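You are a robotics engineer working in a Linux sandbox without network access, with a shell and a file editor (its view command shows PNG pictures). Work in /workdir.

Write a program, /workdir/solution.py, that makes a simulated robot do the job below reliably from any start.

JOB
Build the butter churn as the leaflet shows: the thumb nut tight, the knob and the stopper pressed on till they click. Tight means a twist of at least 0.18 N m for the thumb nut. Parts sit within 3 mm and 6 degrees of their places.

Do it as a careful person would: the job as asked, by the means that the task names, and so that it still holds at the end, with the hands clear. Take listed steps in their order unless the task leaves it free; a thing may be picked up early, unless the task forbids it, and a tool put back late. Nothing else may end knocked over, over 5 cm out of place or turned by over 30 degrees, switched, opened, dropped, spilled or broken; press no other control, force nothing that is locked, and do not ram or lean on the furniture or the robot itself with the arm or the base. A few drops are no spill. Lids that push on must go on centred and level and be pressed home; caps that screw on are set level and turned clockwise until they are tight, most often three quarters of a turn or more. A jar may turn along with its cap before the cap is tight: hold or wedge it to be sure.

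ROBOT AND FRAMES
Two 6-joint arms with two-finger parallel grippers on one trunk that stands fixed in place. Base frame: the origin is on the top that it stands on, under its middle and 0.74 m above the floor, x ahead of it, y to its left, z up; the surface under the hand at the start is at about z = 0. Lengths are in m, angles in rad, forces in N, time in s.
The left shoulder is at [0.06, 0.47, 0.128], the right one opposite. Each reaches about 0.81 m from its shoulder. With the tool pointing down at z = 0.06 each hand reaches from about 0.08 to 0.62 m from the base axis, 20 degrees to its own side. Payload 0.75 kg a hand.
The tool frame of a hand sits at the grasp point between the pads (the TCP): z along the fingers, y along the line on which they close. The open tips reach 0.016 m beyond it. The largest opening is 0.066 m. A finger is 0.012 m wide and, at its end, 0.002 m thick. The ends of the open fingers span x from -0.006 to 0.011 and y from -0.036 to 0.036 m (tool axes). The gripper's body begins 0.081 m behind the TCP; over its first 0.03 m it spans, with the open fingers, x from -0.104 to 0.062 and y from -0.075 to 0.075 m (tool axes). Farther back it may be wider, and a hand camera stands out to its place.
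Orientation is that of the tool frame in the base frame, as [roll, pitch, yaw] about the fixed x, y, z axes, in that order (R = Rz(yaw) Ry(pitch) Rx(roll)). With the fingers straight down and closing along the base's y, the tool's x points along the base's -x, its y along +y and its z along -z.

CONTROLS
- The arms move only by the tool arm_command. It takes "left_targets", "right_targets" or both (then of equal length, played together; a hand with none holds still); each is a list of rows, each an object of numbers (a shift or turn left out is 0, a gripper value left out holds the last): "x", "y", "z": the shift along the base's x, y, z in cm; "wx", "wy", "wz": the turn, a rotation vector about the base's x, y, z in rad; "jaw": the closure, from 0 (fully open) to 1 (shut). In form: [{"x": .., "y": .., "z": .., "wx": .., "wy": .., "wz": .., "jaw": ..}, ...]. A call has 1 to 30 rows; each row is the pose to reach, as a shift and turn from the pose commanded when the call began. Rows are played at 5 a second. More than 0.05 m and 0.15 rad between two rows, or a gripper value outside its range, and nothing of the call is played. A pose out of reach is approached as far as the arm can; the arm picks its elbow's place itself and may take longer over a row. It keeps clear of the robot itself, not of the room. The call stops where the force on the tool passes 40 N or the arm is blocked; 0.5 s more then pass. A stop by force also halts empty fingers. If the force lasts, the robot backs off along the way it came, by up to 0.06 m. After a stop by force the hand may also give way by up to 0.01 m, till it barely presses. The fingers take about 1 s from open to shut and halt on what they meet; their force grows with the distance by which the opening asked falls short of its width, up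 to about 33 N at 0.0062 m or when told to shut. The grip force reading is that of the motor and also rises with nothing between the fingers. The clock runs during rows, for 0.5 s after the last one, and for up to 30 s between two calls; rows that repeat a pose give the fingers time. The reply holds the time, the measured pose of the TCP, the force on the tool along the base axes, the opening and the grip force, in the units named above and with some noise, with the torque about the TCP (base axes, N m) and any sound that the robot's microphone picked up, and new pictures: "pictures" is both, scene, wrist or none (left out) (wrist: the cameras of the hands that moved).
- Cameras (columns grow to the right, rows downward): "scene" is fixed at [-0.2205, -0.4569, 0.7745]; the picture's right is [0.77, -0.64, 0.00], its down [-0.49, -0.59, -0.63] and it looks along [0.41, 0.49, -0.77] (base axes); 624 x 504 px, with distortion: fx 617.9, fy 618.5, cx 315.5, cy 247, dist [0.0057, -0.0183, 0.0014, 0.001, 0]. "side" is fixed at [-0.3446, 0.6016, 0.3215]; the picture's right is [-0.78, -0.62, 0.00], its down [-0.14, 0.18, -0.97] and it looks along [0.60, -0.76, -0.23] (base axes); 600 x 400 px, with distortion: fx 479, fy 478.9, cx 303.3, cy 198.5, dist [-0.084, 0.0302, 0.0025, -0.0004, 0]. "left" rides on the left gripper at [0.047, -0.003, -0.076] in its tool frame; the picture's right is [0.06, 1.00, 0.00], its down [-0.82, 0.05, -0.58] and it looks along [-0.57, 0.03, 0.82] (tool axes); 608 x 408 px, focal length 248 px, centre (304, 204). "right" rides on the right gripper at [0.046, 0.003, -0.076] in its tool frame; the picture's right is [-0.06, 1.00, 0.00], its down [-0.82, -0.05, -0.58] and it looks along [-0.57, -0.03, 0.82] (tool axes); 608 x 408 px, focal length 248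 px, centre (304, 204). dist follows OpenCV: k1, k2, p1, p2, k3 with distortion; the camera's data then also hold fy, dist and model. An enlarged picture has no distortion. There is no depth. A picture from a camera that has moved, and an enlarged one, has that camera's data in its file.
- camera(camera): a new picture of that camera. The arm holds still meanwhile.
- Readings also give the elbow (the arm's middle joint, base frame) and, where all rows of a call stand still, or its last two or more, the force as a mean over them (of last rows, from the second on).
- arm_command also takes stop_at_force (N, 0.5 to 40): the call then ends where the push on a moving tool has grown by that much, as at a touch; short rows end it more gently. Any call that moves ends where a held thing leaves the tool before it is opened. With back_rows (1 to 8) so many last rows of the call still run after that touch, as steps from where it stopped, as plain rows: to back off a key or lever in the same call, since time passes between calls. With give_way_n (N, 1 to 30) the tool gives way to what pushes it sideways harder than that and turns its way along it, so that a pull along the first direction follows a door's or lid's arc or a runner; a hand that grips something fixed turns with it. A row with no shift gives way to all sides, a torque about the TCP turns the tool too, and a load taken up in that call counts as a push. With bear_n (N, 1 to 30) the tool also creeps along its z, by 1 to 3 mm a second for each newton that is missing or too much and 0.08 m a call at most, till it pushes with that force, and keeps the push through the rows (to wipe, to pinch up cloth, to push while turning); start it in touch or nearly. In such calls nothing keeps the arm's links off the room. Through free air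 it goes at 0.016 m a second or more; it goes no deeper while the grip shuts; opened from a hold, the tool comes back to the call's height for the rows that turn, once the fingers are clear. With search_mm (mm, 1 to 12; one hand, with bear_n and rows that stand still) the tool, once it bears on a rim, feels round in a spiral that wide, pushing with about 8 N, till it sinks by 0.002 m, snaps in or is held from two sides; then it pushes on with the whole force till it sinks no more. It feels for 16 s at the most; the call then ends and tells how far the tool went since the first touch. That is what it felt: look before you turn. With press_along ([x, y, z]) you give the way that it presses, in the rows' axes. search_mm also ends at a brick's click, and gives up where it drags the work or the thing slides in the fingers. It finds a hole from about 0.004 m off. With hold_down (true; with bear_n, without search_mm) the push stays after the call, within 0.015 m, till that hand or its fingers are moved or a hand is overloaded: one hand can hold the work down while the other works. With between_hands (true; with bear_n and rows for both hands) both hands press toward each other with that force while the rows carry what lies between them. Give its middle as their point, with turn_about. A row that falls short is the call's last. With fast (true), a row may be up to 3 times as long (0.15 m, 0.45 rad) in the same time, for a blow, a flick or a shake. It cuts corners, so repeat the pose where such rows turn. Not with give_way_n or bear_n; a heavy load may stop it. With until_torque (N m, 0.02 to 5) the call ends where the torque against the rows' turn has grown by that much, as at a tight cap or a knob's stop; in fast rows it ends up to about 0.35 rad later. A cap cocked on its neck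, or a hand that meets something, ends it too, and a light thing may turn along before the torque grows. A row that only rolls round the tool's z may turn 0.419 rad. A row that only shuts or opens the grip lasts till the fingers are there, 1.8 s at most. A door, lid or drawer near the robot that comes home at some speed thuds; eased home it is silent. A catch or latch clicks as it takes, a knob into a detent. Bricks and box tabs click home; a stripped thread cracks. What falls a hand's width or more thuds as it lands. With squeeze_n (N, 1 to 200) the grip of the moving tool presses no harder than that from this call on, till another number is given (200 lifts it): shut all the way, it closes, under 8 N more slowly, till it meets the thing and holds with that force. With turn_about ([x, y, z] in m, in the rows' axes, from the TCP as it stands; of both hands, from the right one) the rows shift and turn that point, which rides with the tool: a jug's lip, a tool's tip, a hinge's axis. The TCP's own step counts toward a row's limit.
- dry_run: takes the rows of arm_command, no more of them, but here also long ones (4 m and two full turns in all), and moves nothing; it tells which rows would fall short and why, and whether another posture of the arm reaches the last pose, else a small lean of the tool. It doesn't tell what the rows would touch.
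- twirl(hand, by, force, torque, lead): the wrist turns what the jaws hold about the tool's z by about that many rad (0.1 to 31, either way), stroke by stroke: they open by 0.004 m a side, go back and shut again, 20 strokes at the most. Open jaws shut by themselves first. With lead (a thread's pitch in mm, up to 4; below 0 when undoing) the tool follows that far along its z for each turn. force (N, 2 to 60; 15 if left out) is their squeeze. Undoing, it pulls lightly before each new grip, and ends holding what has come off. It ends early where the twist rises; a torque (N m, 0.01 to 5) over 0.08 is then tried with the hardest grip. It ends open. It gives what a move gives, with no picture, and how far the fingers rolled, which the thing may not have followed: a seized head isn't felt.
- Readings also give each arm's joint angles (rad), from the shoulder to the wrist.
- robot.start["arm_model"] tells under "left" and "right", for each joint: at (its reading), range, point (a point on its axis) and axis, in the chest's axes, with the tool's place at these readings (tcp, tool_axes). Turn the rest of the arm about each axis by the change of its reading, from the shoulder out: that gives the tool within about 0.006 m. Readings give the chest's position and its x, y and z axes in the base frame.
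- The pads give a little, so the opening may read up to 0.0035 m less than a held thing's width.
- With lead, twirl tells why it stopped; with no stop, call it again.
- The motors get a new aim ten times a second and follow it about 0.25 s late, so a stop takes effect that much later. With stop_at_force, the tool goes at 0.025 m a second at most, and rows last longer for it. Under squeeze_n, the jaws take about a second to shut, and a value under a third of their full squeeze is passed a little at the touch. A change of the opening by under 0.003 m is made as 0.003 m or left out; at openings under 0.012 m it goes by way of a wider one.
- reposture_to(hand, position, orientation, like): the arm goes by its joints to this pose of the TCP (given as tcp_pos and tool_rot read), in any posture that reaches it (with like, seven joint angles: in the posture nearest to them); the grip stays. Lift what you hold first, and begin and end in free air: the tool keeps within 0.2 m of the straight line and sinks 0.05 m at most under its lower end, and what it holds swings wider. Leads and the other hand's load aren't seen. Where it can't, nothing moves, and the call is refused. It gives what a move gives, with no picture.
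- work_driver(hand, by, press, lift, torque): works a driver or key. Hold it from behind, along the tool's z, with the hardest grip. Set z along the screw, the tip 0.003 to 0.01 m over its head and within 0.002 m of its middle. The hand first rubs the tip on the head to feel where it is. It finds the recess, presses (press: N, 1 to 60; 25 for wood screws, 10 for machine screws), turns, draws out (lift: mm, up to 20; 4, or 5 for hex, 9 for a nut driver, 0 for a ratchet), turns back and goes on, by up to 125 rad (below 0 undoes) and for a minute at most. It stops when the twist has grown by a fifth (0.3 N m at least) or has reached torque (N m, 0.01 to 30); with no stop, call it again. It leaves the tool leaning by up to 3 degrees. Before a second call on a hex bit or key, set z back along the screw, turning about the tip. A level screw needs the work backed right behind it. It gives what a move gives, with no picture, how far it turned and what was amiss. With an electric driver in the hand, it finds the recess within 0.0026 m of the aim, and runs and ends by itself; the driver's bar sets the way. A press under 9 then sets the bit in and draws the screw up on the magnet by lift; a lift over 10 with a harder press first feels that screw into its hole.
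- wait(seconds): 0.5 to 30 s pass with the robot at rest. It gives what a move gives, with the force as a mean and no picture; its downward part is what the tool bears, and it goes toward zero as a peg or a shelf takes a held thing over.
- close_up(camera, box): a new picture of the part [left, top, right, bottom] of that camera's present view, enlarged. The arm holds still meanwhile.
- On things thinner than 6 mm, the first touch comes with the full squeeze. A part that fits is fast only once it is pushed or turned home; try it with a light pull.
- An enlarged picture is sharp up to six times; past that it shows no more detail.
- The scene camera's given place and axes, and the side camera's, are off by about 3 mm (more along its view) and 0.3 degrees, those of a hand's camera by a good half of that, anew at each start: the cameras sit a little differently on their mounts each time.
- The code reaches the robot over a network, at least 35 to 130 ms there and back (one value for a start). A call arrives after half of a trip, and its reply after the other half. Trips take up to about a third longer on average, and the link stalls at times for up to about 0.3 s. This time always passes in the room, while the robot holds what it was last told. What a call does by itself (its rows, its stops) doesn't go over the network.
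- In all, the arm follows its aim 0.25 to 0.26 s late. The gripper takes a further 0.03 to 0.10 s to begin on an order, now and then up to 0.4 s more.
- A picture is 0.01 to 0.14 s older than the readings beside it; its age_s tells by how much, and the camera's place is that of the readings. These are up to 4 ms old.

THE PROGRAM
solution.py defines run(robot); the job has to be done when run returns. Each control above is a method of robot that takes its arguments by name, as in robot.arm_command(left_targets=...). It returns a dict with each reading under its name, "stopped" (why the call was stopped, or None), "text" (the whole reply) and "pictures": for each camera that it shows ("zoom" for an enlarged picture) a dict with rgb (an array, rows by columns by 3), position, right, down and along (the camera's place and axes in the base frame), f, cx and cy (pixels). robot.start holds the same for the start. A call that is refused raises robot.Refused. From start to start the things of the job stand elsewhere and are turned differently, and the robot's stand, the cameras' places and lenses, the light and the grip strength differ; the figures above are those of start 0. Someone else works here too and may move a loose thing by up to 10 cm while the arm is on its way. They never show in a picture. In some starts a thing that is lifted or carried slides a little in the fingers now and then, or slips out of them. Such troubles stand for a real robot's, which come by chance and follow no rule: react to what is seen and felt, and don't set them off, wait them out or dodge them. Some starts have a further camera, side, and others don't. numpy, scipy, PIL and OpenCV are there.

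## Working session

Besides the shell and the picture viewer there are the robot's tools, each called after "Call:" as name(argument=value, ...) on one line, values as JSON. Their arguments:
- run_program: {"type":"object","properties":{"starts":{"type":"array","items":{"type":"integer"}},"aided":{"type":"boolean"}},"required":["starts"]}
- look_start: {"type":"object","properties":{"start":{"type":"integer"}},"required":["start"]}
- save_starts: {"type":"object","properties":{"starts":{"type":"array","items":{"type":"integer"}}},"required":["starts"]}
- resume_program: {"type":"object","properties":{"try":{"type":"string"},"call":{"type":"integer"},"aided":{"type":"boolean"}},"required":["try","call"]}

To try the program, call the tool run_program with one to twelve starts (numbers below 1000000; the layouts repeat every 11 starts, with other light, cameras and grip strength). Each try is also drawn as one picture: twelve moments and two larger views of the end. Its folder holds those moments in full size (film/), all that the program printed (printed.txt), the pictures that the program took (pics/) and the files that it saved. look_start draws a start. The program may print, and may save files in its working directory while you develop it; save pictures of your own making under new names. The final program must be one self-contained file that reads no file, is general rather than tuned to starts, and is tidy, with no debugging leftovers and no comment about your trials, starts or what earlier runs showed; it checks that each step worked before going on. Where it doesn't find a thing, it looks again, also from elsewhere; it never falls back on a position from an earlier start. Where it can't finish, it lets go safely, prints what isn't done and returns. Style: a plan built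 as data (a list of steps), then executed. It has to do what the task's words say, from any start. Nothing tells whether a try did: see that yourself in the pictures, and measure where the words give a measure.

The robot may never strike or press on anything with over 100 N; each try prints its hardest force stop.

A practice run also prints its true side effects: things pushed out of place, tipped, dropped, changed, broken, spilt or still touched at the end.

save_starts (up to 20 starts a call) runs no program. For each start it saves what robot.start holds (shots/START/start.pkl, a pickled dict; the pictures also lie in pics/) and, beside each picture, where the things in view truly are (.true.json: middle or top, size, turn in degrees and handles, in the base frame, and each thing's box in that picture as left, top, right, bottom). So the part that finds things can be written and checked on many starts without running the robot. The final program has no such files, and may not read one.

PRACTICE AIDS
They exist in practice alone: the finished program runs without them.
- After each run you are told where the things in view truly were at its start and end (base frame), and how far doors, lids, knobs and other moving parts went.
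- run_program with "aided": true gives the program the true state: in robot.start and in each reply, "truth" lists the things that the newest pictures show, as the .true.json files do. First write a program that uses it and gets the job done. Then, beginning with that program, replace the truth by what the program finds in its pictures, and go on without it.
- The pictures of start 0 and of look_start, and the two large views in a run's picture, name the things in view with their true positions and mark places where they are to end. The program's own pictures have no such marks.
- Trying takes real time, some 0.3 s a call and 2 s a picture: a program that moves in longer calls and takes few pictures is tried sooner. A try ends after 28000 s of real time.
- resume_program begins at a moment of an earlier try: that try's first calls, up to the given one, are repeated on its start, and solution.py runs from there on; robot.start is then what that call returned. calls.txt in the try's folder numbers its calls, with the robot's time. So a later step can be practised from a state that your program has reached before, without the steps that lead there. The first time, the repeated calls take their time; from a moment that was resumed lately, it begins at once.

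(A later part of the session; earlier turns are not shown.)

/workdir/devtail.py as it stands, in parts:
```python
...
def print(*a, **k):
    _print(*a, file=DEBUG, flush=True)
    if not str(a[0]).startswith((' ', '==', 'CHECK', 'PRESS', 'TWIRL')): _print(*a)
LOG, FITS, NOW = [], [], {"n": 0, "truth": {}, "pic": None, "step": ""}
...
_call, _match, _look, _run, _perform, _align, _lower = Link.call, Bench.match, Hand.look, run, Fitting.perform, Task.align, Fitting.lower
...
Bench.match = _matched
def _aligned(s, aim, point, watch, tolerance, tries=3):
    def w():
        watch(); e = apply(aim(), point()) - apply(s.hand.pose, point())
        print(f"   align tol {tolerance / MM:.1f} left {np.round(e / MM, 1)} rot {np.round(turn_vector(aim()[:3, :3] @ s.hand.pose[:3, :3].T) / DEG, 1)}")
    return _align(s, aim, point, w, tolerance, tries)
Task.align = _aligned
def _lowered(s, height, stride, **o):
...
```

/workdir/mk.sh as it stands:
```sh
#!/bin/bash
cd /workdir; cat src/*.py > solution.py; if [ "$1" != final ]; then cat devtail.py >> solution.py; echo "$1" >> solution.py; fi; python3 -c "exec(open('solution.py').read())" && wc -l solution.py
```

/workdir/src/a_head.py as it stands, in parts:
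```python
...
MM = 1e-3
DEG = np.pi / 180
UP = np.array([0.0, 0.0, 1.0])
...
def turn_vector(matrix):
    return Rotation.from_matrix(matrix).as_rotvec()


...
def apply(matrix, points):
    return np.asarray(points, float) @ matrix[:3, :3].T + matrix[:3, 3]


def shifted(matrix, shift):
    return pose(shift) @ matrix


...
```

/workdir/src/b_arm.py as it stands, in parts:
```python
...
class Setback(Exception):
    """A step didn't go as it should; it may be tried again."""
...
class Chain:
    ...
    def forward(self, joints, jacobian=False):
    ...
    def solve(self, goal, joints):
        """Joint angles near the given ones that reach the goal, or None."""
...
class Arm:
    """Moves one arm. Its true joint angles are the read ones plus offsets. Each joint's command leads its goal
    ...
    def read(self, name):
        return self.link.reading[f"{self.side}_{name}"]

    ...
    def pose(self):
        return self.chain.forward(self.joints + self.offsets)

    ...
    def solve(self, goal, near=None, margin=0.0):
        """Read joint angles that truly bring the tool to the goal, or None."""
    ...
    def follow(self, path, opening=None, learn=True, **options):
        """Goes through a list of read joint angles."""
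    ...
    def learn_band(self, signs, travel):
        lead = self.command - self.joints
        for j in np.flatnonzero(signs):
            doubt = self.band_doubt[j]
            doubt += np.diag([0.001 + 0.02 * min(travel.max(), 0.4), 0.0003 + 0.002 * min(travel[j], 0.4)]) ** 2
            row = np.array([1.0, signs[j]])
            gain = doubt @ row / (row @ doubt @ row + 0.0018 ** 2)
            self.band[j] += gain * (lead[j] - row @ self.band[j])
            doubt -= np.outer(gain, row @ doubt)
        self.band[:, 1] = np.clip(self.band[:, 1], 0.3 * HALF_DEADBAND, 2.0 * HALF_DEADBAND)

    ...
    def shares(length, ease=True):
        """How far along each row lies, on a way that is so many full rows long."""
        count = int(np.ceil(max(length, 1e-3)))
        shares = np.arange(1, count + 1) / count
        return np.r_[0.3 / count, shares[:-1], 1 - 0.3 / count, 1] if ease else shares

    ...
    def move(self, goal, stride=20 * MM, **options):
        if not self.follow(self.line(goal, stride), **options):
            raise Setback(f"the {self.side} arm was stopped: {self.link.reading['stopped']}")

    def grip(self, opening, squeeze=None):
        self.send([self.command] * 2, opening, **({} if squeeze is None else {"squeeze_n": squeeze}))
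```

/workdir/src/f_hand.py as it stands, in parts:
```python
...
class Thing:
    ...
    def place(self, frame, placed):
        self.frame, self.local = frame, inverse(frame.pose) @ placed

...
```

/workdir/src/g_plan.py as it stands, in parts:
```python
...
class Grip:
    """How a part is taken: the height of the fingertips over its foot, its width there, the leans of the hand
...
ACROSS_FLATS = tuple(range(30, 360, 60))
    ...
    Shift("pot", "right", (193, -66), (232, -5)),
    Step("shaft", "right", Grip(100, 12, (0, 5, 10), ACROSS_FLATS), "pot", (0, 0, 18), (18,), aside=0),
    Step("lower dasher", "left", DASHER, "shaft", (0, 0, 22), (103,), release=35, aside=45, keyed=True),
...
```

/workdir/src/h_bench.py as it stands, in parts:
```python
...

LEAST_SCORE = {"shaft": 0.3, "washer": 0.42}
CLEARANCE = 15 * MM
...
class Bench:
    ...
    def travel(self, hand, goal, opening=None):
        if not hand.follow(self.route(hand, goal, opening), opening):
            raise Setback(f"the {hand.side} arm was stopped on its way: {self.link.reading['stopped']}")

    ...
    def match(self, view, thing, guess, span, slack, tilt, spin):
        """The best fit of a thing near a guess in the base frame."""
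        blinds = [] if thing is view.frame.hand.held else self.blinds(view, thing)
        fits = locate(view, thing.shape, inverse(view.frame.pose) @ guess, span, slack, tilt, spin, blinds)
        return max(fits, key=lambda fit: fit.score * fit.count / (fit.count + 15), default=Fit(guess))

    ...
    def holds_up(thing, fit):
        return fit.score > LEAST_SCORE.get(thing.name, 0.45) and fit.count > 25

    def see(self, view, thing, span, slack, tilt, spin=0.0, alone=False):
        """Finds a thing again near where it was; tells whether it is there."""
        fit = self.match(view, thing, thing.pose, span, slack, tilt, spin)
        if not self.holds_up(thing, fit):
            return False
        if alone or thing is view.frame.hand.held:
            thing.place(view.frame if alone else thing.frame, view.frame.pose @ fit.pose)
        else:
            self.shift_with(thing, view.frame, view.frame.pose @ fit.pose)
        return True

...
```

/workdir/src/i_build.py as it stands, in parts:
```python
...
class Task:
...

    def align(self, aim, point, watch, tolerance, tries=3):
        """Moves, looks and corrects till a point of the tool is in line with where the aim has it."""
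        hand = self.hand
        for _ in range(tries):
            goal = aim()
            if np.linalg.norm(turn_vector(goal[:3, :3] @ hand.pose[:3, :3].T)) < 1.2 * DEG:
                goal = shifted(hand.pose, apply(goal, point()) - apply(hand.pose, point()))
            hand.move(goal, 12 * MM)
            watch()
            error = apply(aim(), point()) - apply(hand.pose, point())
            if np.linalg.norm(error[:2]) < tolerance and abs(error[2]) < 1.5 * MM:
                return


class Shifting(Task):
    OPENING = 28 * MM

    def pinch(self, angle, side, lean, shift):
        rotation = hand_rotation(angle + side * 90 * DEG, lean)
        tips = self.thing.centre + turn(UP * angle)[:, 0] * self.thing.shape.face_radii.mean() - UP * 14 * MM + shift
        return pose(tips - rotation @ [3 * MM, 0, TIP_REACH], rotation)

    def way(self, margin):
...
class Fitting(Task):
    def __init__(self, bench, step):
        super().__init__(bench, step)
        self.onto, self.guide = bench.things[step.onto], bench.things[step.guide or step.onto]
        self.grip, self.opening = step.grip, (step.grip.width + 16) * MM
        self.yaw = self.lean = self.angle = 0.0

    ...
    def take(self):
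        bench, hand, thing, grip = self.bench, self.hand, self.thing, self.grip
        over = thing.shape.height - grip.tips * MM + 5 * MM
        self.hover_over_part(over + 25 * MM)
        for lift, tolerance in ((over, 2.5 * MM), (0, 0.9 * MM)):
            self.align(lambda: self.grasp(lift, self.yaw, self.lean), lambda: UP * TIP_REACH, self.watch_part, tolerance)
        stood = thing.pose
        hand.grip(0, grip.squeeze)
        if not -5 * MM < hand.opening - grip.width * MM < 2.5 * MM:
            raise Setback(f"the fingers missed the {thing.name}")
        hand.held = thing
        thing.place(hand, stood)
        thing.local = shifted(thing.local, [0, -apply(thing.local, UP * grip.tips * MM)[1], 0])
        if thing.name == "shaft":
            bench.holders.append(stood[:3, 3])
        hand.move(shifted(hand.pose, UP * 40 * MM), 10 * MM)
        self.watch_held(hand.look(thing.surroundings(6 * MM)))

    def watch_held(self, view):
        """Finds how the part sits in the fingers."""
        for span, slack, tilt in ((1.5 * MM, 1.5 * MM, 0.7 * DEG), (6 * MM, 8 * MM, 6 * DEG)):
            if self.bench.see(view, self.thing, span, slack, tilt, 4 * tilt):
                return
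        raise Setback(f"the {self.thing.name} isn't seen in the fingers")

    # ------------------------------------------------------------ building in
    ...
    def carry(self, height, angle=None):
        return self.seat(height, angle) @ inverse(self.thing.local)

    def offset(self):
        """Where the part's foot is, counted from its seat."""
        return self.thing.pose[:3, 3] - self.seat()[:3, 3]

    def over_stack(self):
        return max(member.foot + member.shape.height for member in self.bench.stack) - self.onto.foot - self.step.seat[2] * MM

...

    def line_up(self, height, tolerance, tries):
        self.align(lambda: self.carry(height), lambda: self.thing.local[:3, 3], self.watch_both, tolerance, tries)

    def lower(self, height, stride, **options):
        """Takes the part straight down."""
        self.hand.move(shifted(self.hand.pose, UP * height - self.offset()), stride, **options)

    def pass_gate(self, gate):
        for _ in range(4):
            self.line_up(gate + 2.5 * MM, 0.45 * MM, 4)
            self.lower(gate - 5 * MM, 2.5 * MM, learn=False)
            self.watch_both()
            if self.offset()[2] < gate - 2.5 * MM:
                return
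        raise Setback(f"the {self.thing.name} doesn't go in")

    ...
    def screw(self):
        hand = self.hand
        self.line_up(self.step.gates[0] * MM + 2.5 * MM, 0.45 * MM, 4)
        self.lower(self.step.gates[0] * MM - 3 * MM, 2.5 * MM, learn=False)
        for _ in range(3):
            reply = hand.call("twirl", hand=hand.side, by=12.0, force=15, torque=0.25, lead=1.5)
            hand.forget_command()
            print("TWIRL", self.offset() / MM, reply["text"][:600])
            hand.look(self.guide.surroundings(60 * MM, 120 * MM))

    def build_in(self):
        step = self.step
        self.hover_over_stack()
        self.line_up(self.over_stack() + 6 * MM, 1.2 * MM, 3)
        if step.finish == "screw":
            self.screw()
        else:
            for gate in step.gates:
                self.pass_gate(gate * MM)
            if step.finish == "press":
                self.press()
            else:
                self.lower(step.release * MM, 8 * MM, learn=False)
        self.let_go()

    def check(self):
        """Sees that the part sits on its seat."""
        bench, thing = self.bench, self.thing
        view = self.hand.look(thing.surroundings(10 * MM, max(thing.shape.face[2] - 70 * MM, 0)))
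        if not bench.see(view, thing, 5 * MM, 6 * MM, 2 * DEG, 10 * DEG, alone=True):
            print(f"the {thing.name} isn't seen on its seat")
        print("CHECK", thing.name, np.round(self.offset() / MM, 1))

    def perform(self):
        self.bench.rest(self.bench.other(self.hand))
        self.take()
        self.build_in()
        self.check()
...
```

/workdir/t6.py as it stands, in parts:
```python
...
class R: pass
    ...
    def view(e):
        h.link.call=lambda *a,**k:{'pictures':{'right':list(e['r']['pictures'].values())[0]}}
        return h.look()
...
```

```bash
cd /workdir && python3 - <<'E'
import re
def sub(f,a,b):
    s=open(f).read(); assert s.count(a)==1,(f,a,s.count(a)); open(f,'w').write(s.replace(a,b))
sub('src/b_arm.py','np.diag([0.001 + 0.02 * min(travel.max(), 0.4),','np.diag([0.001 + 0.04 * min(travel.max(), 0.8),')
sub('src/b_arm.py','''    def grip(self, opening''','''    def slopes(self, point):
        """How a point of the tool moves, and how the tool turns, with each joint."""
        tool, jacobian = self.chain.forward(self.joints + self.offsets, True)
        return np.vstack([jacobian[:3] + np.cross(jacobian[3:].T, tool[:3, :3] @ point).T, jacobian[3:]])

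    def miss(self, point, goal):
        """The shift in x and y and the turn about z that would be left, were the shoulder alone to bring
        a point of the tool to the height that it has in the goal."""
        error = np.r_[apply(goal, point) - apply(self.pose, point), turn_vector(goal[:3, :3] @ self.pose[:3, :3].T)]
        drop = self.slopes(point)[:, 1]
        return (error - drop * error[2] / drop[2])[[0, 1, 5]]

    def trim(self, point, goal, tolerance):
        """Takes out the miss with the wrist alone, whose joints stick the least."""
        for _ in range(6):
            miss = self.miss(point, goal)
            miss[2] *= abs(miss[2]) > 0.8 * DEG
            if np.linalg.norm(miss[:2]) < tolerance and not miss[2]:
                return
            step = np.linalg.solve(self.slopes(point)[[0, 1, 5], 3:], miss)
            self.follow([self.joints + np.r_[0, 0, 0, step * min(1, 0.05 / np.abs(step[:2]).max())]])

    def dip(self, depth, stride=3 * MM, **options):
        """Goes down with the shoulder alone, so that the other joints stay as they were trimmed."""
        step = -depth / self.slopes(np.zeros(3))[2, 1] * np.eye(6)[1]
        return self.follow([self.joints + share * step for share in self.shares(abs(depth) / stride, False)], **options)

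    def grip(self, opening''')
s=open('src/i_build.py').read()
a=s.index('    def align('); b=s.index('class Shifting')
s=s[:a]+'''    def align(self, aim, point, watch, tolerance, above=0.0, tries=3):
        """Moves, looks and corrects till a point of the tool is in line with where the aim has it, and so far above."""
        hand = self.hand

        def error():
            return apply(aim(), point()) + UP * above - apply(hand.pose, point())

        for _ in range(tries):
            tilt = np.linalg.norm(turn_vector(aim()[:3, :3] @ hand.pose[:3, :3].T)[:2])
            if tilt > 1.8 * DEG or np.linalg.norm(error()[:2]) > 4 * MM or abs(error()[2]) > 7 * MM:
                hand.move(shifted(aim(), UP * above), 10 * MM)
            for _ in range(2):
                if abs(error()[2]) > 1.5 * MM:
                    hand.dip(-error()[2])
            hand.trim(point(), aim(), 0.7 * tolerance)
            watch()
            if np.linalg.norm(hand.miss(point(), aim())[:2]) < tolerance and abs(error()[2]) < 2.5 * MM:
                return


'''+s[b:]
open('src/i_build.py','w').write(s)
sub('src/i_build.py','''        for span, slack, tilt in ((1.5 * MM, 1.5 * MM, 0.7 * DEG), (6 * MM, 8 * MM, 6 * DEG)):
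            if self.bench.see(view, self.thing, span, slack, tilt, 4 * tilt):
                return
        raise Setback(f"the {self.thing.name} isn't seen in the fingers")
''','''        bench, thing = self.bench, self.thing
        fit = bench.match(view, thing, thing.pose, 1.5 * MM, 1.5 * MM, 0.7 * DEG, 3 * DEG)
        if fit.score < 0.9 * self.held_score:
            slid = bench.match(view, thing, thing.pose, 6 * MM, 8 * MM, 6 * DEG, 20 * DEG)
            fit = slid if slid.score > fit.score + 0.02 else fit
        if not bench.holds_up(thing, fit):
            raise Setback(f"the {thing.name} isn't seen in the fingers")
        self.held_score = fit.score
        thing.place(self.hand, view.frame.pose @ fit.pose)
''')
sub('src/i_build.py','''        hand.held = thing
''','''        hand.held, self.held_score = thing, 1.0
''')
sub('src/i_build.py','self.yaw = self.lean = self.angle = 0.0','self.yaw = self.lean = self.angle = self.held_score = 0.0')
sub('src/i_build.py','''    def line_up(self, height, tolerance, tries):
        self.align(lambda: self.carry(height), lambda: self.thing.local[:3, 3], self.watch_both, tolerance, tries)
''','''    def line_up(self, height, tolerance, above, tries):
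        self.align(lambda: self.carry(height), lambda: self.thing.local[:3, 3], self.watch_both, tolerance, above, tries)
''')
sub('src/i_build.py','''            self.line_up(gate + 2.5 * MM, 0.45 * MM, 4)
            self.lower(gate - 5 * MM, 2.5 * MM, learn=False)
''','''            self.line_up(gate, 0.5 * MM, 3.5 * MM, 4)
            self.hand.dip(self.offset()[2] - gate + 4.5 * MM, learn=False)
''')
sub('src/i_build.py','''        self.line_up(self.step.gates[0] * MM + 2.5 * MM, 0.45 * MM, 4)
        self.lower(self.step.gates[0] * MM - 3 * MM, 2.5 * MM, learn=False)
''','''        self.line_up(self.step.gates[0] * MM, 0.5 * MM, 3.5 * MM, 4)
        hand.dip(self.offset()[2] - self.step.gates[0] * MM + 3 * MM, learn=False)
''')
sub('src/i_build.py','self.line_up(self.over_stack() + 6 * MM, 1.2 * MM, 3)','self.line_up(self.over_stack() + 7 * MM, 1.2 * MM, 0.0, 3)')
sub('src/h_bench.py','''        if alone or thing is view.frame.hand.held:
            thing.place(view.frame if alone else thing.frame, view.frame.pose @ fit.pose)''','''        if alone:
            thing.place(view.frame, view.frame.pose @ fit.pose)''')
sub('src/h_bench.py','{"shaft": 0.3, "washer": 0.42}','{"shaft": 0.3, "washer": 0.42, "lower dasher": 0.3, "upper dasher": 0.3, "crank": 0.36}')
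sub('src/g_plan.py','Grip(100, 12, (0, 5, 10), ACROSS_FLATS)','Grip(100, 12, (0, 5, 10), ACROSS_FLATS, squeeze=33)')
sub('devtail.py','''def _aligned(s, aim, point, watch, tolerance, tries=3):
    def w():
        watch(); e = apply(aim(), point()) - apply(s.hand.pose, point())
        print(f"   align tol {tolerance / MM:.1f} left {np.round(e / MM, 1)} rot {np.round(turn_vector(aim()[:3, :3] @ s.hand.pose[:3, :3].T) / DEG, 1)}")
    return _align(s, aim, point, w, tolerance, tries)
''','''def _aligned(s, aim, point, watch, tolerance, above=0.0, tries=3):
    def w():
        watch(); e = apply(aim(), point()) - apply(s.hand.pose, point())
        print(f"   align tol {tolerance / MM:.1f} miss {np.round(s.hand.miss(point(), aim())[:2] / MM, 1)} above {-e[2] / MM:.1f} rot {np.round(turn_vector(aim()[:3, :3] @ s.hand.pose[:3, :3].T) / DEG, 1)}")
    return _align(s, aim, point, w, tolerance, above, tries)
_trim, _dip = Arm.trim, Arm.dip
def _trimmed(s, point, goal, tolerance):
    m, n = s.miss(point, goal), NOW["n"]; _trim(s, point, goal, tolerance)
    print(f"    trim {np.round(m[:2] / MM, 1)} -> {np.round(s.miss(point, goal)[:2] / MM, 1)} in {NOW['n'] - n}")
def _dipped(s, depth, *a, **k):
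    q, z = s.joints, s.pose[2, 3]; r = _dip(s, depth, *a, **k)
    print(f"    dip {depth / MM:.1f} -> {(z - s.pose[2, 3]) / MM:.1f} dq {np.round((s.joints - q) * 1e3).astype(int)}"); return r
Arm.trim, Arm.dip = _trimmed, _dipped
''')
E
./mk.sh "" && timeout 500 python3 mock.py 3
```

```text
1503 solution.py
3 12: drag yaw 90 shaft 25/0>0|lower d 29/18>60|spacer -60/18>5|upper d 29/18>60|lid -41/20>80 h30|bush 0/18>5|stopper 0/18>31|crank -75/28>-10 h-30|washer 0/18>5|nut 40/0>0|knob -0/18>5|clock 295 pics 129 cpu 8
```

Call:
run_program(starts=[0,3,7,9], aided=true)

```text
start 0: the program ran to its end; ended at 256 s after 297 calls; force stops 0; side effects: churn spacer is still touched; picture: runs/013_start0/film.png
truly, at the start (base frame, m): churn pot middle [0.19, -0.031, 0.058], turned -92.0 degrees; churn shaft middle [0.261, -0.317, 0.081], turned -91.0 degrees; wooden dasher middle [0.243, 0.229, 0.016], turned -92.0 degrees; blue spacer middle [0.263, -0.207, 0.011], turned -91.0 degrees; wooden dasher middle [0.227, 0.133, 0.016], turned -92.0 degrees; churn lid middle [0.105, 0.211, 0.018], turned -92.0 degrees; white bush middle [0.207, -0.261, 0.014], turned -91.0 degrees; red crank middle [0.08, -0.255, 0.016], turned -91.0 degrees; steel washer middle [0.139, -0.322, 0.016], turned -91.0 degrees; green stopper middle [0.136, 0.113, 0.016], turned -92.0 degrees; thumb nut middle [0.142, -0.255, 0.012], turned -91.0 degrees; black knob middle [0.148, -0.198, 0.021], turned -91.0 degrees; churn leaflet middle [0.449, -0.028, 0.133], turned -96.0 degrees; dasher tray middle [0.159, 0.184, 0.007], turned -92.0 degrees; shaft tray middle [0.172, -0.261, 0.011], turned -91.0 degrees
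truly, at the end (base frame, m): churn pot middle [0.204, -0.032, 0.058], turned -91.0 degrees; churn shaft middle [0.201, -0.029, 0.097], turned -121.0 degrees; wooden dasher middle [0.203, -0.03, 0.055], turned -61.0 degrees; blue spacer middle [0.197, -0.053, 0.236], turned -30.0 degrees; wooden dasher middle [0.227, 0.133, 0.016], turned -92.0 degrees; churn lid middle [0.105, 0.211, 0.018], turned -92.0 degrees; white bush middle [0.207, -0.261, 0.014], turned -91.0 degrees; red crank middle [0.08, -0.255, 0.016], turned -91.0 degrees; steel washer middle [0.139, -0.322, 0.016], turned -91.0 degrees; green stopper middle [0.136, 0.113, 0.016], turned -92.0 degrees; thumb nut middle [0.142, -0.255, 0.012], turned -91.0 degrees; black knob middle [0.148, -0.198, 0.021], turned -91.0 degrees; dasher tray middle [0.159, 0.184, 0.007], turned -92.0 degrees; churn leaflet middle [0.449, -0.028, 0.133], turned -96.0 degrees; napkin middle [0.315, 0.443, 0.02], its own corners [[0.324, 0.457, 0.001], [0.218, 0.387, 0.003], [0.215, 0.483, 0.008], [0.319, 0.418, 0.054]], 19% lying open; shaft tray middle [0.172, -0.261, 0.011], turned -91.0 degrees
not done: the churn isn't where it is looked for

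start 3: the program ran to its end; ended at 503 s after 565 calls; force stops 0; side effects: none; picture: runs/013_start3/film.png
truly, at the start (base frame, m): churn pot middle [0.17, -0.044, 0.058], turned -74.0 degrees; churn shaft middle [0.255, -0.327, 0.081], turned -95.0 degrees; wooden dasher middle [0.243, 0.233, 0.016], turned -91.0 degrees; blue spacer middle [0.265, -0.218, 0.011], turned -95.0 degrees; wooden dasher middle [0.229, 0.137, 0.016], turned -91.0 degrees; churn lid middle [0.106, 0.212, 0.018], turned -91.0 degrees; white bush middle [0.205, -0.268, 0.014], turned -95.0 degrees; red crank middle [0.079, -0.252, 0.016], turned -95.0 degrees; steel washer middle [0.133, -0.323, 0.016], turned -95.0 degrees; green stopper middle [0.139, 0.114, 0.016], turned -91.0 degrees; thumb nut middle [0.141, -0.257, 0.012], turned -95.0 degrees; black knob middle [0.151, -0.2, 0.021], turned -95.0 degrees; napkin middle [0.315, 0.443, 0.02], its own corners [[0.324, 0.457, 0.001], [0.218, 0.387, 0.003], [0.215, 0.483, 0.008], [0.319, 0.418, 0.054]], 19% lying open; shaft tray middle [0.17, -0.264, 0.011], turned -95.0 degrees; spice box middle [0.306, 0.397, -0.165], turned -90.0 degrees
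truly, at the end (base frame, m): churn pot middle [0.207, -0.046, 0.058], turned -75.0 degrees; churn shaft middle [0.207, -0.046, 0.097], turned -122.0 degrees; wooden dasher middle [0.207, -0.046, 0.055], turned -1.0 degrees; wooden dasher middle [0.207, -0.046, 0.093], turned -61.0 degrees; churn lid middle [0.206, -0.047, 0.122], turned 5.0 degrees; white bush middle [0.206, -0.047, 0.134], turned -96.0 degrees; red crank middle [0.079, -0.252, 0.016], turned -96.0 degrees; steel washer middle [0.132, -0.324, 0.016], turned -96.0 degrees; green stopper middle [0.241, -0.044, 0.126], turned -42.0 degrees; thumb nut middle [0.141, -0.257, 0.012], turned -96.0 degrees; black knob middle [0.151, -0.201, 0.021], turned -96.0 degrees; shaft tray middle [0.17, -0.265, 0.011], turned -96.0 degrees; dasher tray middle [0.16, 0.186, 0.007], turned -91.0 degrees; napkin middle [0.315, 0.443, 0.02], its own corners [[0.324, 0.457, 0.001], [0.218, 0.387, 0.003], [0.215, 0.483, 0.008], [0.319, 0.418, 0.054]], 19% lying open; spice box middle [0.306, 0.397, -0.165], turned -90.0 degrees; churn leaflet middle [0.481, -0.033, 0.133], turned -83.0 degrees
not done: no pose of the right hand suits the crank

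start 7: the program ran to its end; ended at 470 s after 522 calls; force stops 0; side effects: churn bush is still touched; picture: runs/013_start7/film.png
truly, at the start (base frame, m): churn pot middle [0.202, -0.053, 0.058], turned -84.0 degrees; churn shaft middle [0.257, -0.328, 0.081], turned -93.0 degrees; wooden dasher middle [0.255, 0.23, 0.016], turned -90.0 degrees; blue spacer middle [0.262, -0.218, 0.011], turned -93.0 degrees; wooden dasher middle [0.243, 0.134, 0.016], turned -90.0 degrees; churn lid middle [0.118, 0.207, 0.018], turned -90.0 degrees; white bush middle [0.205, -0.27, 0.014], turned -93.0 degrees; red crank middle [0.078, -0.26, 0.016], turned -93.0 degrees; steel washer middle [0.135, -0.329, 0.016], turned -93.0 degrees; green stopper middle [0.153, 0.11, 0.016], turned -90.0 degrees; thumb nut middle [0.14, -0.262, 0.012], turned -93.0 degrees; black knob middle [0.148, -0.205, 0.021], turned -93.0 degrees; napkin middle [0.315, 0.443, 0.02], its own corners [[0.324, 0.457, 0.001], [0.218, 0.387, 0.003], [0.215, 0.483, 0.008], [0.319, 0.418, 0.054]], 19% lying open; shaft tray middle [0.17, -0.269, 0.011], turned -93.0 degrees; churn leaflet middle [0.457, -0.077, 0.133], turned -90.0 degrees; dasher tray middle [0.173, 0.182, 0.007], turned -90.0 degrees
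truly, at the end (base frame, m): churn pot middle [0.218, -0.052, 0.058], turned -77.0 degrees; churn shaft middle [0.221, -0.05, 0.097], turned -126.0 degrees; wooden dasher middle [0.219, -0.051, 0.055], turned -66.0 degrees; wooden dasher middle [0.221, -0.051, 0.093], turned -6.0 degrees; churn lid middle [0.219, -0.051, 0.122], turned 47.0 degrees; white bush middle [0.223, -0.05, 0.146], turned -94.0 degrees; red crank middle [0.078, -0.26, 0.016], turned -93.0 degrees; steel washer middle [0.134, -0.329, 0.016], turned -93.0 degrees; green stopper middle [0.153, 0.11, 0.016], turned -90.0 degrees; thumb nut middle [0.14, -0.262, 0.012], turned -93.0 degrees; black knob middle [0.148, -0.206, 0.021], turned -93.0 degrees; churn leaflet middle [0.457, -0.077, 0.133], turned -90.0 degrees; dasher tray middle [0.173, 0.182, 0.007], turned -90.0 degrees; shaft tray middle [0.17, -0.269, 0.011], turned -93.0 degrees; napkin middle [0.315, 0.443, 0.02], its own corners [[0.324, 0.457, 0.001], [0.218, 0.387, 0.003], [0.215, 0.483, 0.008], [0.319, 0.418, 0.054]], 19% lying open
the shaft is hidden
not done: the bush doesn't go in

start 9: the program ran to its end; ended at 179 s after 220 calls; force stops 0; side effects: churn spacer is still touched; picture: runs/013_start9/film.png
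truly, at the start (base frame, m): churn pot middle [0.198, -0.051, 0.058], turned -91.0 degrees; churn shaft middle [0.263, -0.306, 0.081], turned -88.0 degrees; wooden dasher middle [0.256, 0.233, 0.016], turned -92.0 degrees; blue spacer middle [0.26, -0.196, 0.011], turned -88.0 degrees; wooden dasher middle [0.24, 0.137, 0.016], turned -92.0 degrees; churn lid middle [0.118, 0.215, 0.018], turned -92.0 degrees; white bush middle [0.206, -0.252, 0.014], turned -88.0 degrees; red crank middle [0.079, -0.252, 0.016], turned -88.0 degrees; steel washer middle [0.141, -0.316, 0.016], turned -88.0 degrees; green stopper middle [0.149, 0.117, 0.016], turned -92.0 degrees; thumb nut middle [0.141, -0.249, 0.012], turned -88.0 degrees; black knob middle [0.145, -0.192, 0.021], turned -88.0 degrees; napkin middle [0.315, 0.443, 0.02], its own corners [[0.324, 0.457, 0.001], [0.218, 0.387, 0.003], [0.215, 0.483, 0.008], [0.319, 0.418, 0.054]], 19% lying open; shaft tray middle [0.171, -0.253, 0.011], turned -88.0 degrees; churn leaflet middle [0.484, -0.052, 0.133], turned -95.0 degrees; spice box middle [0.306, 0.397, -0.165], turned -90.0 degrees
truly, at the end (base frame, m): churn pot middle [0.198, -0.051, 0.058], turned -91.0 degrees; churn shaft middle [0.195, -0.048, 0.097], turned -63.0 degrees; wooden dasher middle [0.197, -0.05, 0.055], turned -63.0 degrees; blue spacer middle [0.191, -0.055, 0.233], turned -24.0 degrees; wooden dasher middle [0.24, 0.137, 0.016], turned -92.0 degrees; churn lid middle [0.118, 0.215, 0.018], turned -92.0 degrees; white bush middle [0.206, -0.253, 0.014], turned -88.0 degrees; red crank middle [0.079, -0.252, 0.016], turned -88.0 degrees; steel washer middle [0.141, -0.316, 0.016], turned -88.0 degrees; green stopper middle [0.149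, 0.117, 0.016], turned -92.0 degrees; thumb nut middle [0.141, -0.249, 0.012], turned -88.0 degrees; black knob middle [0.144, -0.192, 0.021], turned -88.0 degrees; dasher tray middle [0.172, 0.188, 0.007], turned -92.0 degrees; napkin middle [0.315, 0.443, 0.02], its own corners [[0.324, 0.457, 0.001], [0.218, 0.387, 0.003], [0.215, 0.483, 0.008], [0.319, 0.418, 0.054]], 19% lying open; shaft tray middle [0.171, -0.254, 0.011], turned -88.0 degrees; churn leaflet middle [0.484, -0.052, 0.133], turned -95.0 degrees
not done: the churn isn't where it is looked for
```

```bash
cd /workdir; sed -n '/== shaft/,$p' runs/013_start9/debug.txt | cut -c1-140
```

```text
== shaft #32 t 23.0 offsets [ 0.   0.1  0.1  3.4 -3.1 -1.7]
     #37 shaft s20 0.50/626 d [-2.8 -3.6 -2.3] err [ 6  4 -3] tilt 0/1.2 yaw 2
     #37 shaft s2 0.46/625 d [ 0.2 -0.1 -1.4] err [ 5  4 -5] tilt 0/1.8 yaw 1
    dip -1.6 -> -1.0 dq [-2 -5  1  3  3 -3]
    trim [0.5 0.1] -> [0.5 0.1] in 0
     #40 shaft s5 0.59/617 d [0.5 0.1 1.4] err [ 8  6 -3] tilt 0/0.6 yaw 1
   align tol 2.5 miss [1.5 0.1] above -1.9 rot [-0.  -0.2  1.4]
    trim [1.5 0.2] -> [-0.3 -0.4] in 1
     #43 shaft s5 0.62/605 d [-0.5  0.5  1.5] err [ 8  6 -2] tilt 0/0.6 yaw 1
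   align tol 0.9 miss [-0.3 -0.2] above -2.2 rot [-0.2  0.3  0.2]
     #46 held shaft s2 0.63/547 d [ 0.4 -0.3  0.5] err [ 8  6 -2] tilt 0/0.4 yaw 1
     #46 held shaft s6 0.63/547 d [ 0.5 -0.3  0.4] err [ 8  6 -2] tilt 0/0.4 yaw 2
     #51 pot s25 0.72/580 d [-0.4 -0.1  0.1] err [3 3 0] tilt 0/0.8
     #51 pot s2 0.72/580 d [-0.  0. -0.] err [3 3 0] tilt 0/0.8
    dip -4.5 -> -4.7 dq [  1 -13   4  -1  -4   0]
    trim [-0.7 -1. ] -> [-0.5 -0. ] in 1
     #57 held shaft s2 0.83/258 d [0.  0.  0.2] err [ 4  6 -3] tilt 1/0.4 yaw 2
     #57 pot s4 0.68/501 d [-0.2 -0.3 -0.4] err [2 4 0] tilt 0/0.5
   align tol 1.2 miss [-0.2 -0.1] above -0.0 rot [ 0.1  0.4 -0.3]
    trim [0.1 2.9] -> [ 2.  -0.8] in 6
     #65 held shaft s2 0.62/422 d [-0.2 -0.  -0.1] err [ 4  5 -3] tilt 1/0.8 yaw 2
     #65 held shaft s6 0.63/421 d [-0.4 -0.   0.2] err [ 3  5 -3] tilt 1/0.8 yaw 1
     #65 pot s4 0.71/283 d [ 0.5  0.2 -1. ] err [ 3  4 -1] tilt 0/0.5
   align tol 0.5 miss [ 2.2 -0.3] above 4.8 rot [-0.8  0.   0.4]
    trim [ 2.2 -0.3] -> [-0.4 -0.3] in 6
     #72 held shaft s2 0.61/410 d [-0.1 -0.   0.1] err [ 3  6 -3] tilt 1/1.0 yaw 1
     #72 pot s4 0.71/304 d [-0.1  0.3  0.1] err [ 3  5 -1] tilt 0/0.5
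   align tol 0.5 miss [-0.3  0.2] above 5.4 rot [-0.8  0.5  0.5]
    dip 9.9 -> 8.0 dq [ 0 19 -2 -2  1  1]
     #74 held shaft s2 0.60/429 d [-0.1  0.   0.2] err [ 3  5 -3] tilt 0/0.3 yaw 2
     #74 pot s4 0.72/275 d [ 0.1 -0.2 -0. ] err [ 3  5 -1] tilt 0/0.5
   lower to 1.0 -> [ 0.8 -0.2  1.4] F [1.0, 2.4, 3.2]
     #78 shaft s5 0.67/619 d [0.4 0.9 0.6] err [ 3  6 -2] tilt 0/0.5 yaw 2
CHECK shaft [0.4 0.9 0.6]
   grasp yaw 330 lean 0 place yaw -2
== lower dasher #78 t 64.4 offsets [-0.   0.  -0.   1.3  0.6  0.1]
     #85 lower dasher s20 0.51/872 d [ 0.4 -3.   0.2] err [-4 -6  0] tilt 0/0.5 yaw 1
     #85 lower dasher s2 0.51/873 d [ 0. -0.  0.] err [-4 -6  0] tilt 0/0.5 yaw 1
    trim [1.6 0.3] -> [1.6 0.3] in 0
     #87 lower dasher s5 0.47/791 d [ 0.  -0.  -0.1] err [-4 -5  0] tilt 0/0.2 yaw -0
   align tol 2.5 miss [2.  0.9] above -0.2 rot [-0.1  0.2 -0. ]
    trim [0.3 0.5] -> [0.3 0.5] in 0
     #89 lower dasher s5 0.47/766 d [0.2 0.4 0. ] err [-4 -5  0] tilt 0/0.3 yaw -0
   align tol 0.9 miss [0.6 1.1] above 0.5 rot [-0.1  0.2  0.4]
    trim [0.6 1.1] -> [-0.1  0.2] in 3
     #93 lower dasher s5 0.47/787 d [-0.1  0.   0.1] err [-4 -5  0] tilt 0/0.2 yaw -0
   align tol 0.9 miss [-0.   0.6] above 0.0 rot [-0.2  0.4  0.5]
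     #96 held lower dasher s2 0.49/674 d [0.5 0.3 0. ] err [-4 -5  1] tilt 0/0.5 yaw -0
     #96 held lower dasher s6 0.49/674 d [ 0.5  0.3 -0. ] err [-4 -5  1] tilt 0/0.4 yaw -0
     #101 pot s25 0.77/305 d [-8.7 -9.1  5. ] err [-7 -5  4] tilt 0/0.8
     #101 pot s2 0.78/306 d [ 0. -0.  0.] err [-7 -5  4] tilt 0/0.8
     #102 shaft s5 0.66/662 d [-0.3  0.1 -0.1] err [-6 -2 -1] tilt 0/0.2 yaw -1
    trim [-2.6  1.1] -> [ 0.2 -0.3] in 5
     #111 held lower dasher s2 0.45/657 d [ 0.1  0.1 -0.1] err [-6 -3 -3] tilt 0/0.7 yaw -0
     #111 shaft s4 0.79/166 d [-0.1 -0.7 -0.1] err [-6 -3 -1] tilt 0/0.3 yaw 1
   align tol 1.2 miss [ 0.4 -0.4] above 4.2 rot [-0.6 -0.1  2.8]
    dip 4.2 -> 4.8 dq [-2  6  5  1 -5 -3]
    trim [-0.2 -0.5] -> [-0.4  1.5] in 6
     #119 held lower dasher s2 0.43/650 d [ 0.   0.  -0.1] err [-6 -3 -3] tilt 1/1.5 yaw -0
     #119 shaft s4 0.74/169 d [0.3 0.  0. ] err [-6 -3 -1] tilt 0/0.3 yaw 1
   align tol 1.2 miss [0.1 2.3] above 10.1 rot [-1.1 -1.  -0.6]
    dip -4.2 -> -3.4 dq [ 1 -8  2  0 -3  0]
    trim [-0.2  2.3] -> [-0.1  0.4] in 1
     #123 held lower dasher s2 0.43/650 d [ 0. -0.  0.] err [-7 -3 -3] tilt 0/0.2 yaw -1
     #123 shaft s4 0.66/151 d [-0.4  0.3 -0. ] err [-6 -3 -1] tilt 0/0.3 yaw -1
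   align tol 1.2 miss [0.  1.3] above -0.7 rot [-0.2 -0.  -1.8]
    trim [-0.3 -0.4] -> [ 0.  -0.5] in 6
     #131 held lower dasher s2 0.41/650 d [-0.  0. -0.] err [-6 -3 -2] tilt 0/0.1 yaw -1
     #131 shaft s4 0.57/222 d [-0.2 -0.5 -0.1] err [-7 -3 -1] tilt 0/0.3 yaw -1
   align tol 0.5 miss [ 0.4 -0.1] above 1.8 rot [ 0.1  0.1 -0.3]
    dip 6.3 -> 4.5 dq [-1  2 10 -3 -4 -1]
     #133 held lower dasher s2 0.41/651 d [ 0. -0. -0.] err [-6 -3 -3] tilt 1/0.6 yaw -1
     #133 shaft s4 0.52/231 d [ 0.1  0.4 -0.3] err [-7 -3 -1] tilt 0/0.3 yaw -0
    dip -5.7 -> -2.2 dq [-2 -3 -2 -1  2 -2]
    dip -3.5 -> -5.5 dq [ 0 -9 -2 -1  3  0]
    trim [-1.2 -1.4] -> [ 0.2 -0.1] in 4
     #140 held lower dasher s2 0.42/650 d [-0.   0.  -0.1] err [-7 -3 -2] tilt 0/0.5 yaw -1
     #140 shaft s4 0.58/222 d [ 0.1 -0.   0. ] err [-6 -3 -1] tilt 0/0.3 yaw -1
   align tol 0.5 miss [0.9 0.7] above 6.1 rot [0.4 0.3 0.1]
    dip 2.6 -> 0.7 dq [ 0 -4  8 -3 -5  0]
    dip 1.8 -> 0.8 dq [ 1  2 -1 -2 -1 -1]
    trim [0.3 0.2] -> [ 0.6 -0.5] in 6
     #149 held lower dasher s2 0.41/650 d [ 0. -0.  0.] err [-6 -3 -3] tilt 1/0.6 yaw -1
     #149 shaft s4 0.48/221 d [ 0.1 -0.2 -0.1] err [-6 -3 -2] tilt 0/0.3 yaw -1
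   align tol 0.5 miss [1.1 0. ] above -1.1 rot [ 0.2  0.6 -0.1]
    dip -4.6 -> -3.7 dq [ -2 -10   4   1   7  -1]
    trim [ 1.4 -2.5] -> [-0.1 -0.1] in 1
     #152 held lower dasher s2 0.40/656 d [0. 0. 0.] err [-6 -3 -2] tilt 1/1.5 yaw -1
     #152 shaft s4 0.56/225 d [-0.2  0.2 -0.1] err [-7 -3 -2] tilt 0/0.2 yaw -1
   align tol 0.5 miss [-0.1  0.7] above 3.2 rot [ 0.8  1.2 -0.2]
    trim [-0.1  0.7] -> [ 0.7 -1.1] in 6
     #159 held lower dasher s2 0.40/648 d [-0. -0. -0.] err [-6 -3 -3] tilt 2/1.6 yaw -1
     #159 shaft s4 0.54/227 d [-0.3  0.1 -0.2] err [-6 -3 -2] tilt 0/0.2 yaw -2
   align tol 0.5 miss [ 0.7 -0.4] above -2.2 rot [ 0.6  1.4 -1.6]
    dip 2.3 -> 1.5 dq [-1 -1  7  1 -2 -1]
     #161 held lower dasher s2 0.40/655 d [0.  0.  0.1] err [-7 -4 -2] tilt 1/1.5 yaw -1
     #161 shaft s4 0.53/260 d [-1.3  0.5 -0.3] err [-7 -3 -2] tilt 1/0.8 yaw -3
   lower to 35.0 -> [-0.4  1.8 36.6] F [1.3, -4.7, 5.4]
     #165 lower dasher s5 0.37/744 d [0.6 1.1 0.4] err [-6 -3 -3] tilt 3/2.5 yaw -1
CHECK lower dasher [0.6 1.1 0.4]
   grasp yaw 30 lean 18 place yaw 56
== spacer #165 t 140.7 offsets [ 0.   0.1  0.1  3.7 -3.6 -0.4]
     #172 spacer s20 0.76/532 d [-0.6  0.2  0.8] err [ 5  7 -1] tilt 0/0.6
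     #172 spacer s2 0.75/530 d [-0.  0. -0.] err [ 5  7 -1] tilt 0/0.6
    trim [0.7 0.3] -> [0.7 0.3] in 0
     #174 spacer s5 0.79/532 d [0.1 0.  0.2] err [ 5  7 -1] tilt 0/0.7
   align tol 2.5 miss [1.1 0.1] above -0.3 rot [ 0.2 -0.2 -0.2]
    trim [-0.6  0.5] -> [-0.  -0.2] in 1
     #177 spacer s5 0.80/532 d [ 0.2  0.1 -0.4] err [ 6  7 -1] tilt 0/0.6
   align tol 0.9 miss [ 0.6 -0.6] above 1.5 rot [-0.2  0.1 -0. ]
     #180 held spacer s2 0.79/434 d [-0.3  0.1  0.2] err [ 6  8 -1] tilt 1/0.3
     #180 held spacer s6 0.81/433 d [-0.3  0.1  0.2] err [ 6  8 -1] tilt 1/0.5
     #185 pot s25 0.82/287 d [11.7  7.5  0.8] err [2 5 1] tilt 0/1.7
     #185 pot s2 0.93/247 d [-0.4 -0.1  0. ] err [3 6 1] tilt 0/0.9
     #186 shaft s5 0.25/296 NO d [-3.8  3.4 -0. ] err [ 3  5 -2] tilt 3/0.7 yaw -5
     #190 pot s4 0.81/359 d [-0.1  0.   0.1] err [3 4 0] tilt 0/0.5
     #195 pot s25 0.94/221 d [ 0.7 -0.2  0.1] err [4 5 0] tilt 0/0.4
     #195 pot s2 0.94/221 d [-0. -0.  0.] err [4 5 0] tilt 0/0.5
     #196 shaft s5 0.21/327 NO d [-4.1  3.6  0. ] err [ 2  5 -2] tilt 3/0.6 yaw 5
     #200 pot s4 0.83/361 d [0.  0.  0.1] err [3 4 0] tilt 0/0.6
     #205 pot s25 0.94/224 d [ 0.8  0.2 -0. ] err [4 5 0] tilt 0/0.3
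     #205 pot s2 0.94/224 d [-0. -0. -0.] err [4 5 0] tilt 0/0.3
     #206 shaft s5 0.22/323 NO d [-3.8  4.2  0. ] err [ 2  6 -2] tilt 3/0.6 yaw -10
     #210 pot s4 0.81/387 d [-0.1  0.1 -0.3] err [3 4 0] tilt 0/0.6
     #215 pot s25 0.94/224 d [ 0.6 -0.1  0.1] err [3 5 0] tilt 0/0.1
     #215 pot s2 0.94/224 d [ 0. -0.  0.] err [3 5 0] tilt 0/0.2
     #216 shaft s5 0.22/326 NO d [-4.1  3.4  0.2] err [ 2  5 -1] tilt 3/0.7 yaw 4
     #220 pot s4 0.82/364 d [0.  0.1 0.2] err [3 4 0] tilt 0/0.5
not done: the churn isn't where it is looked for
```

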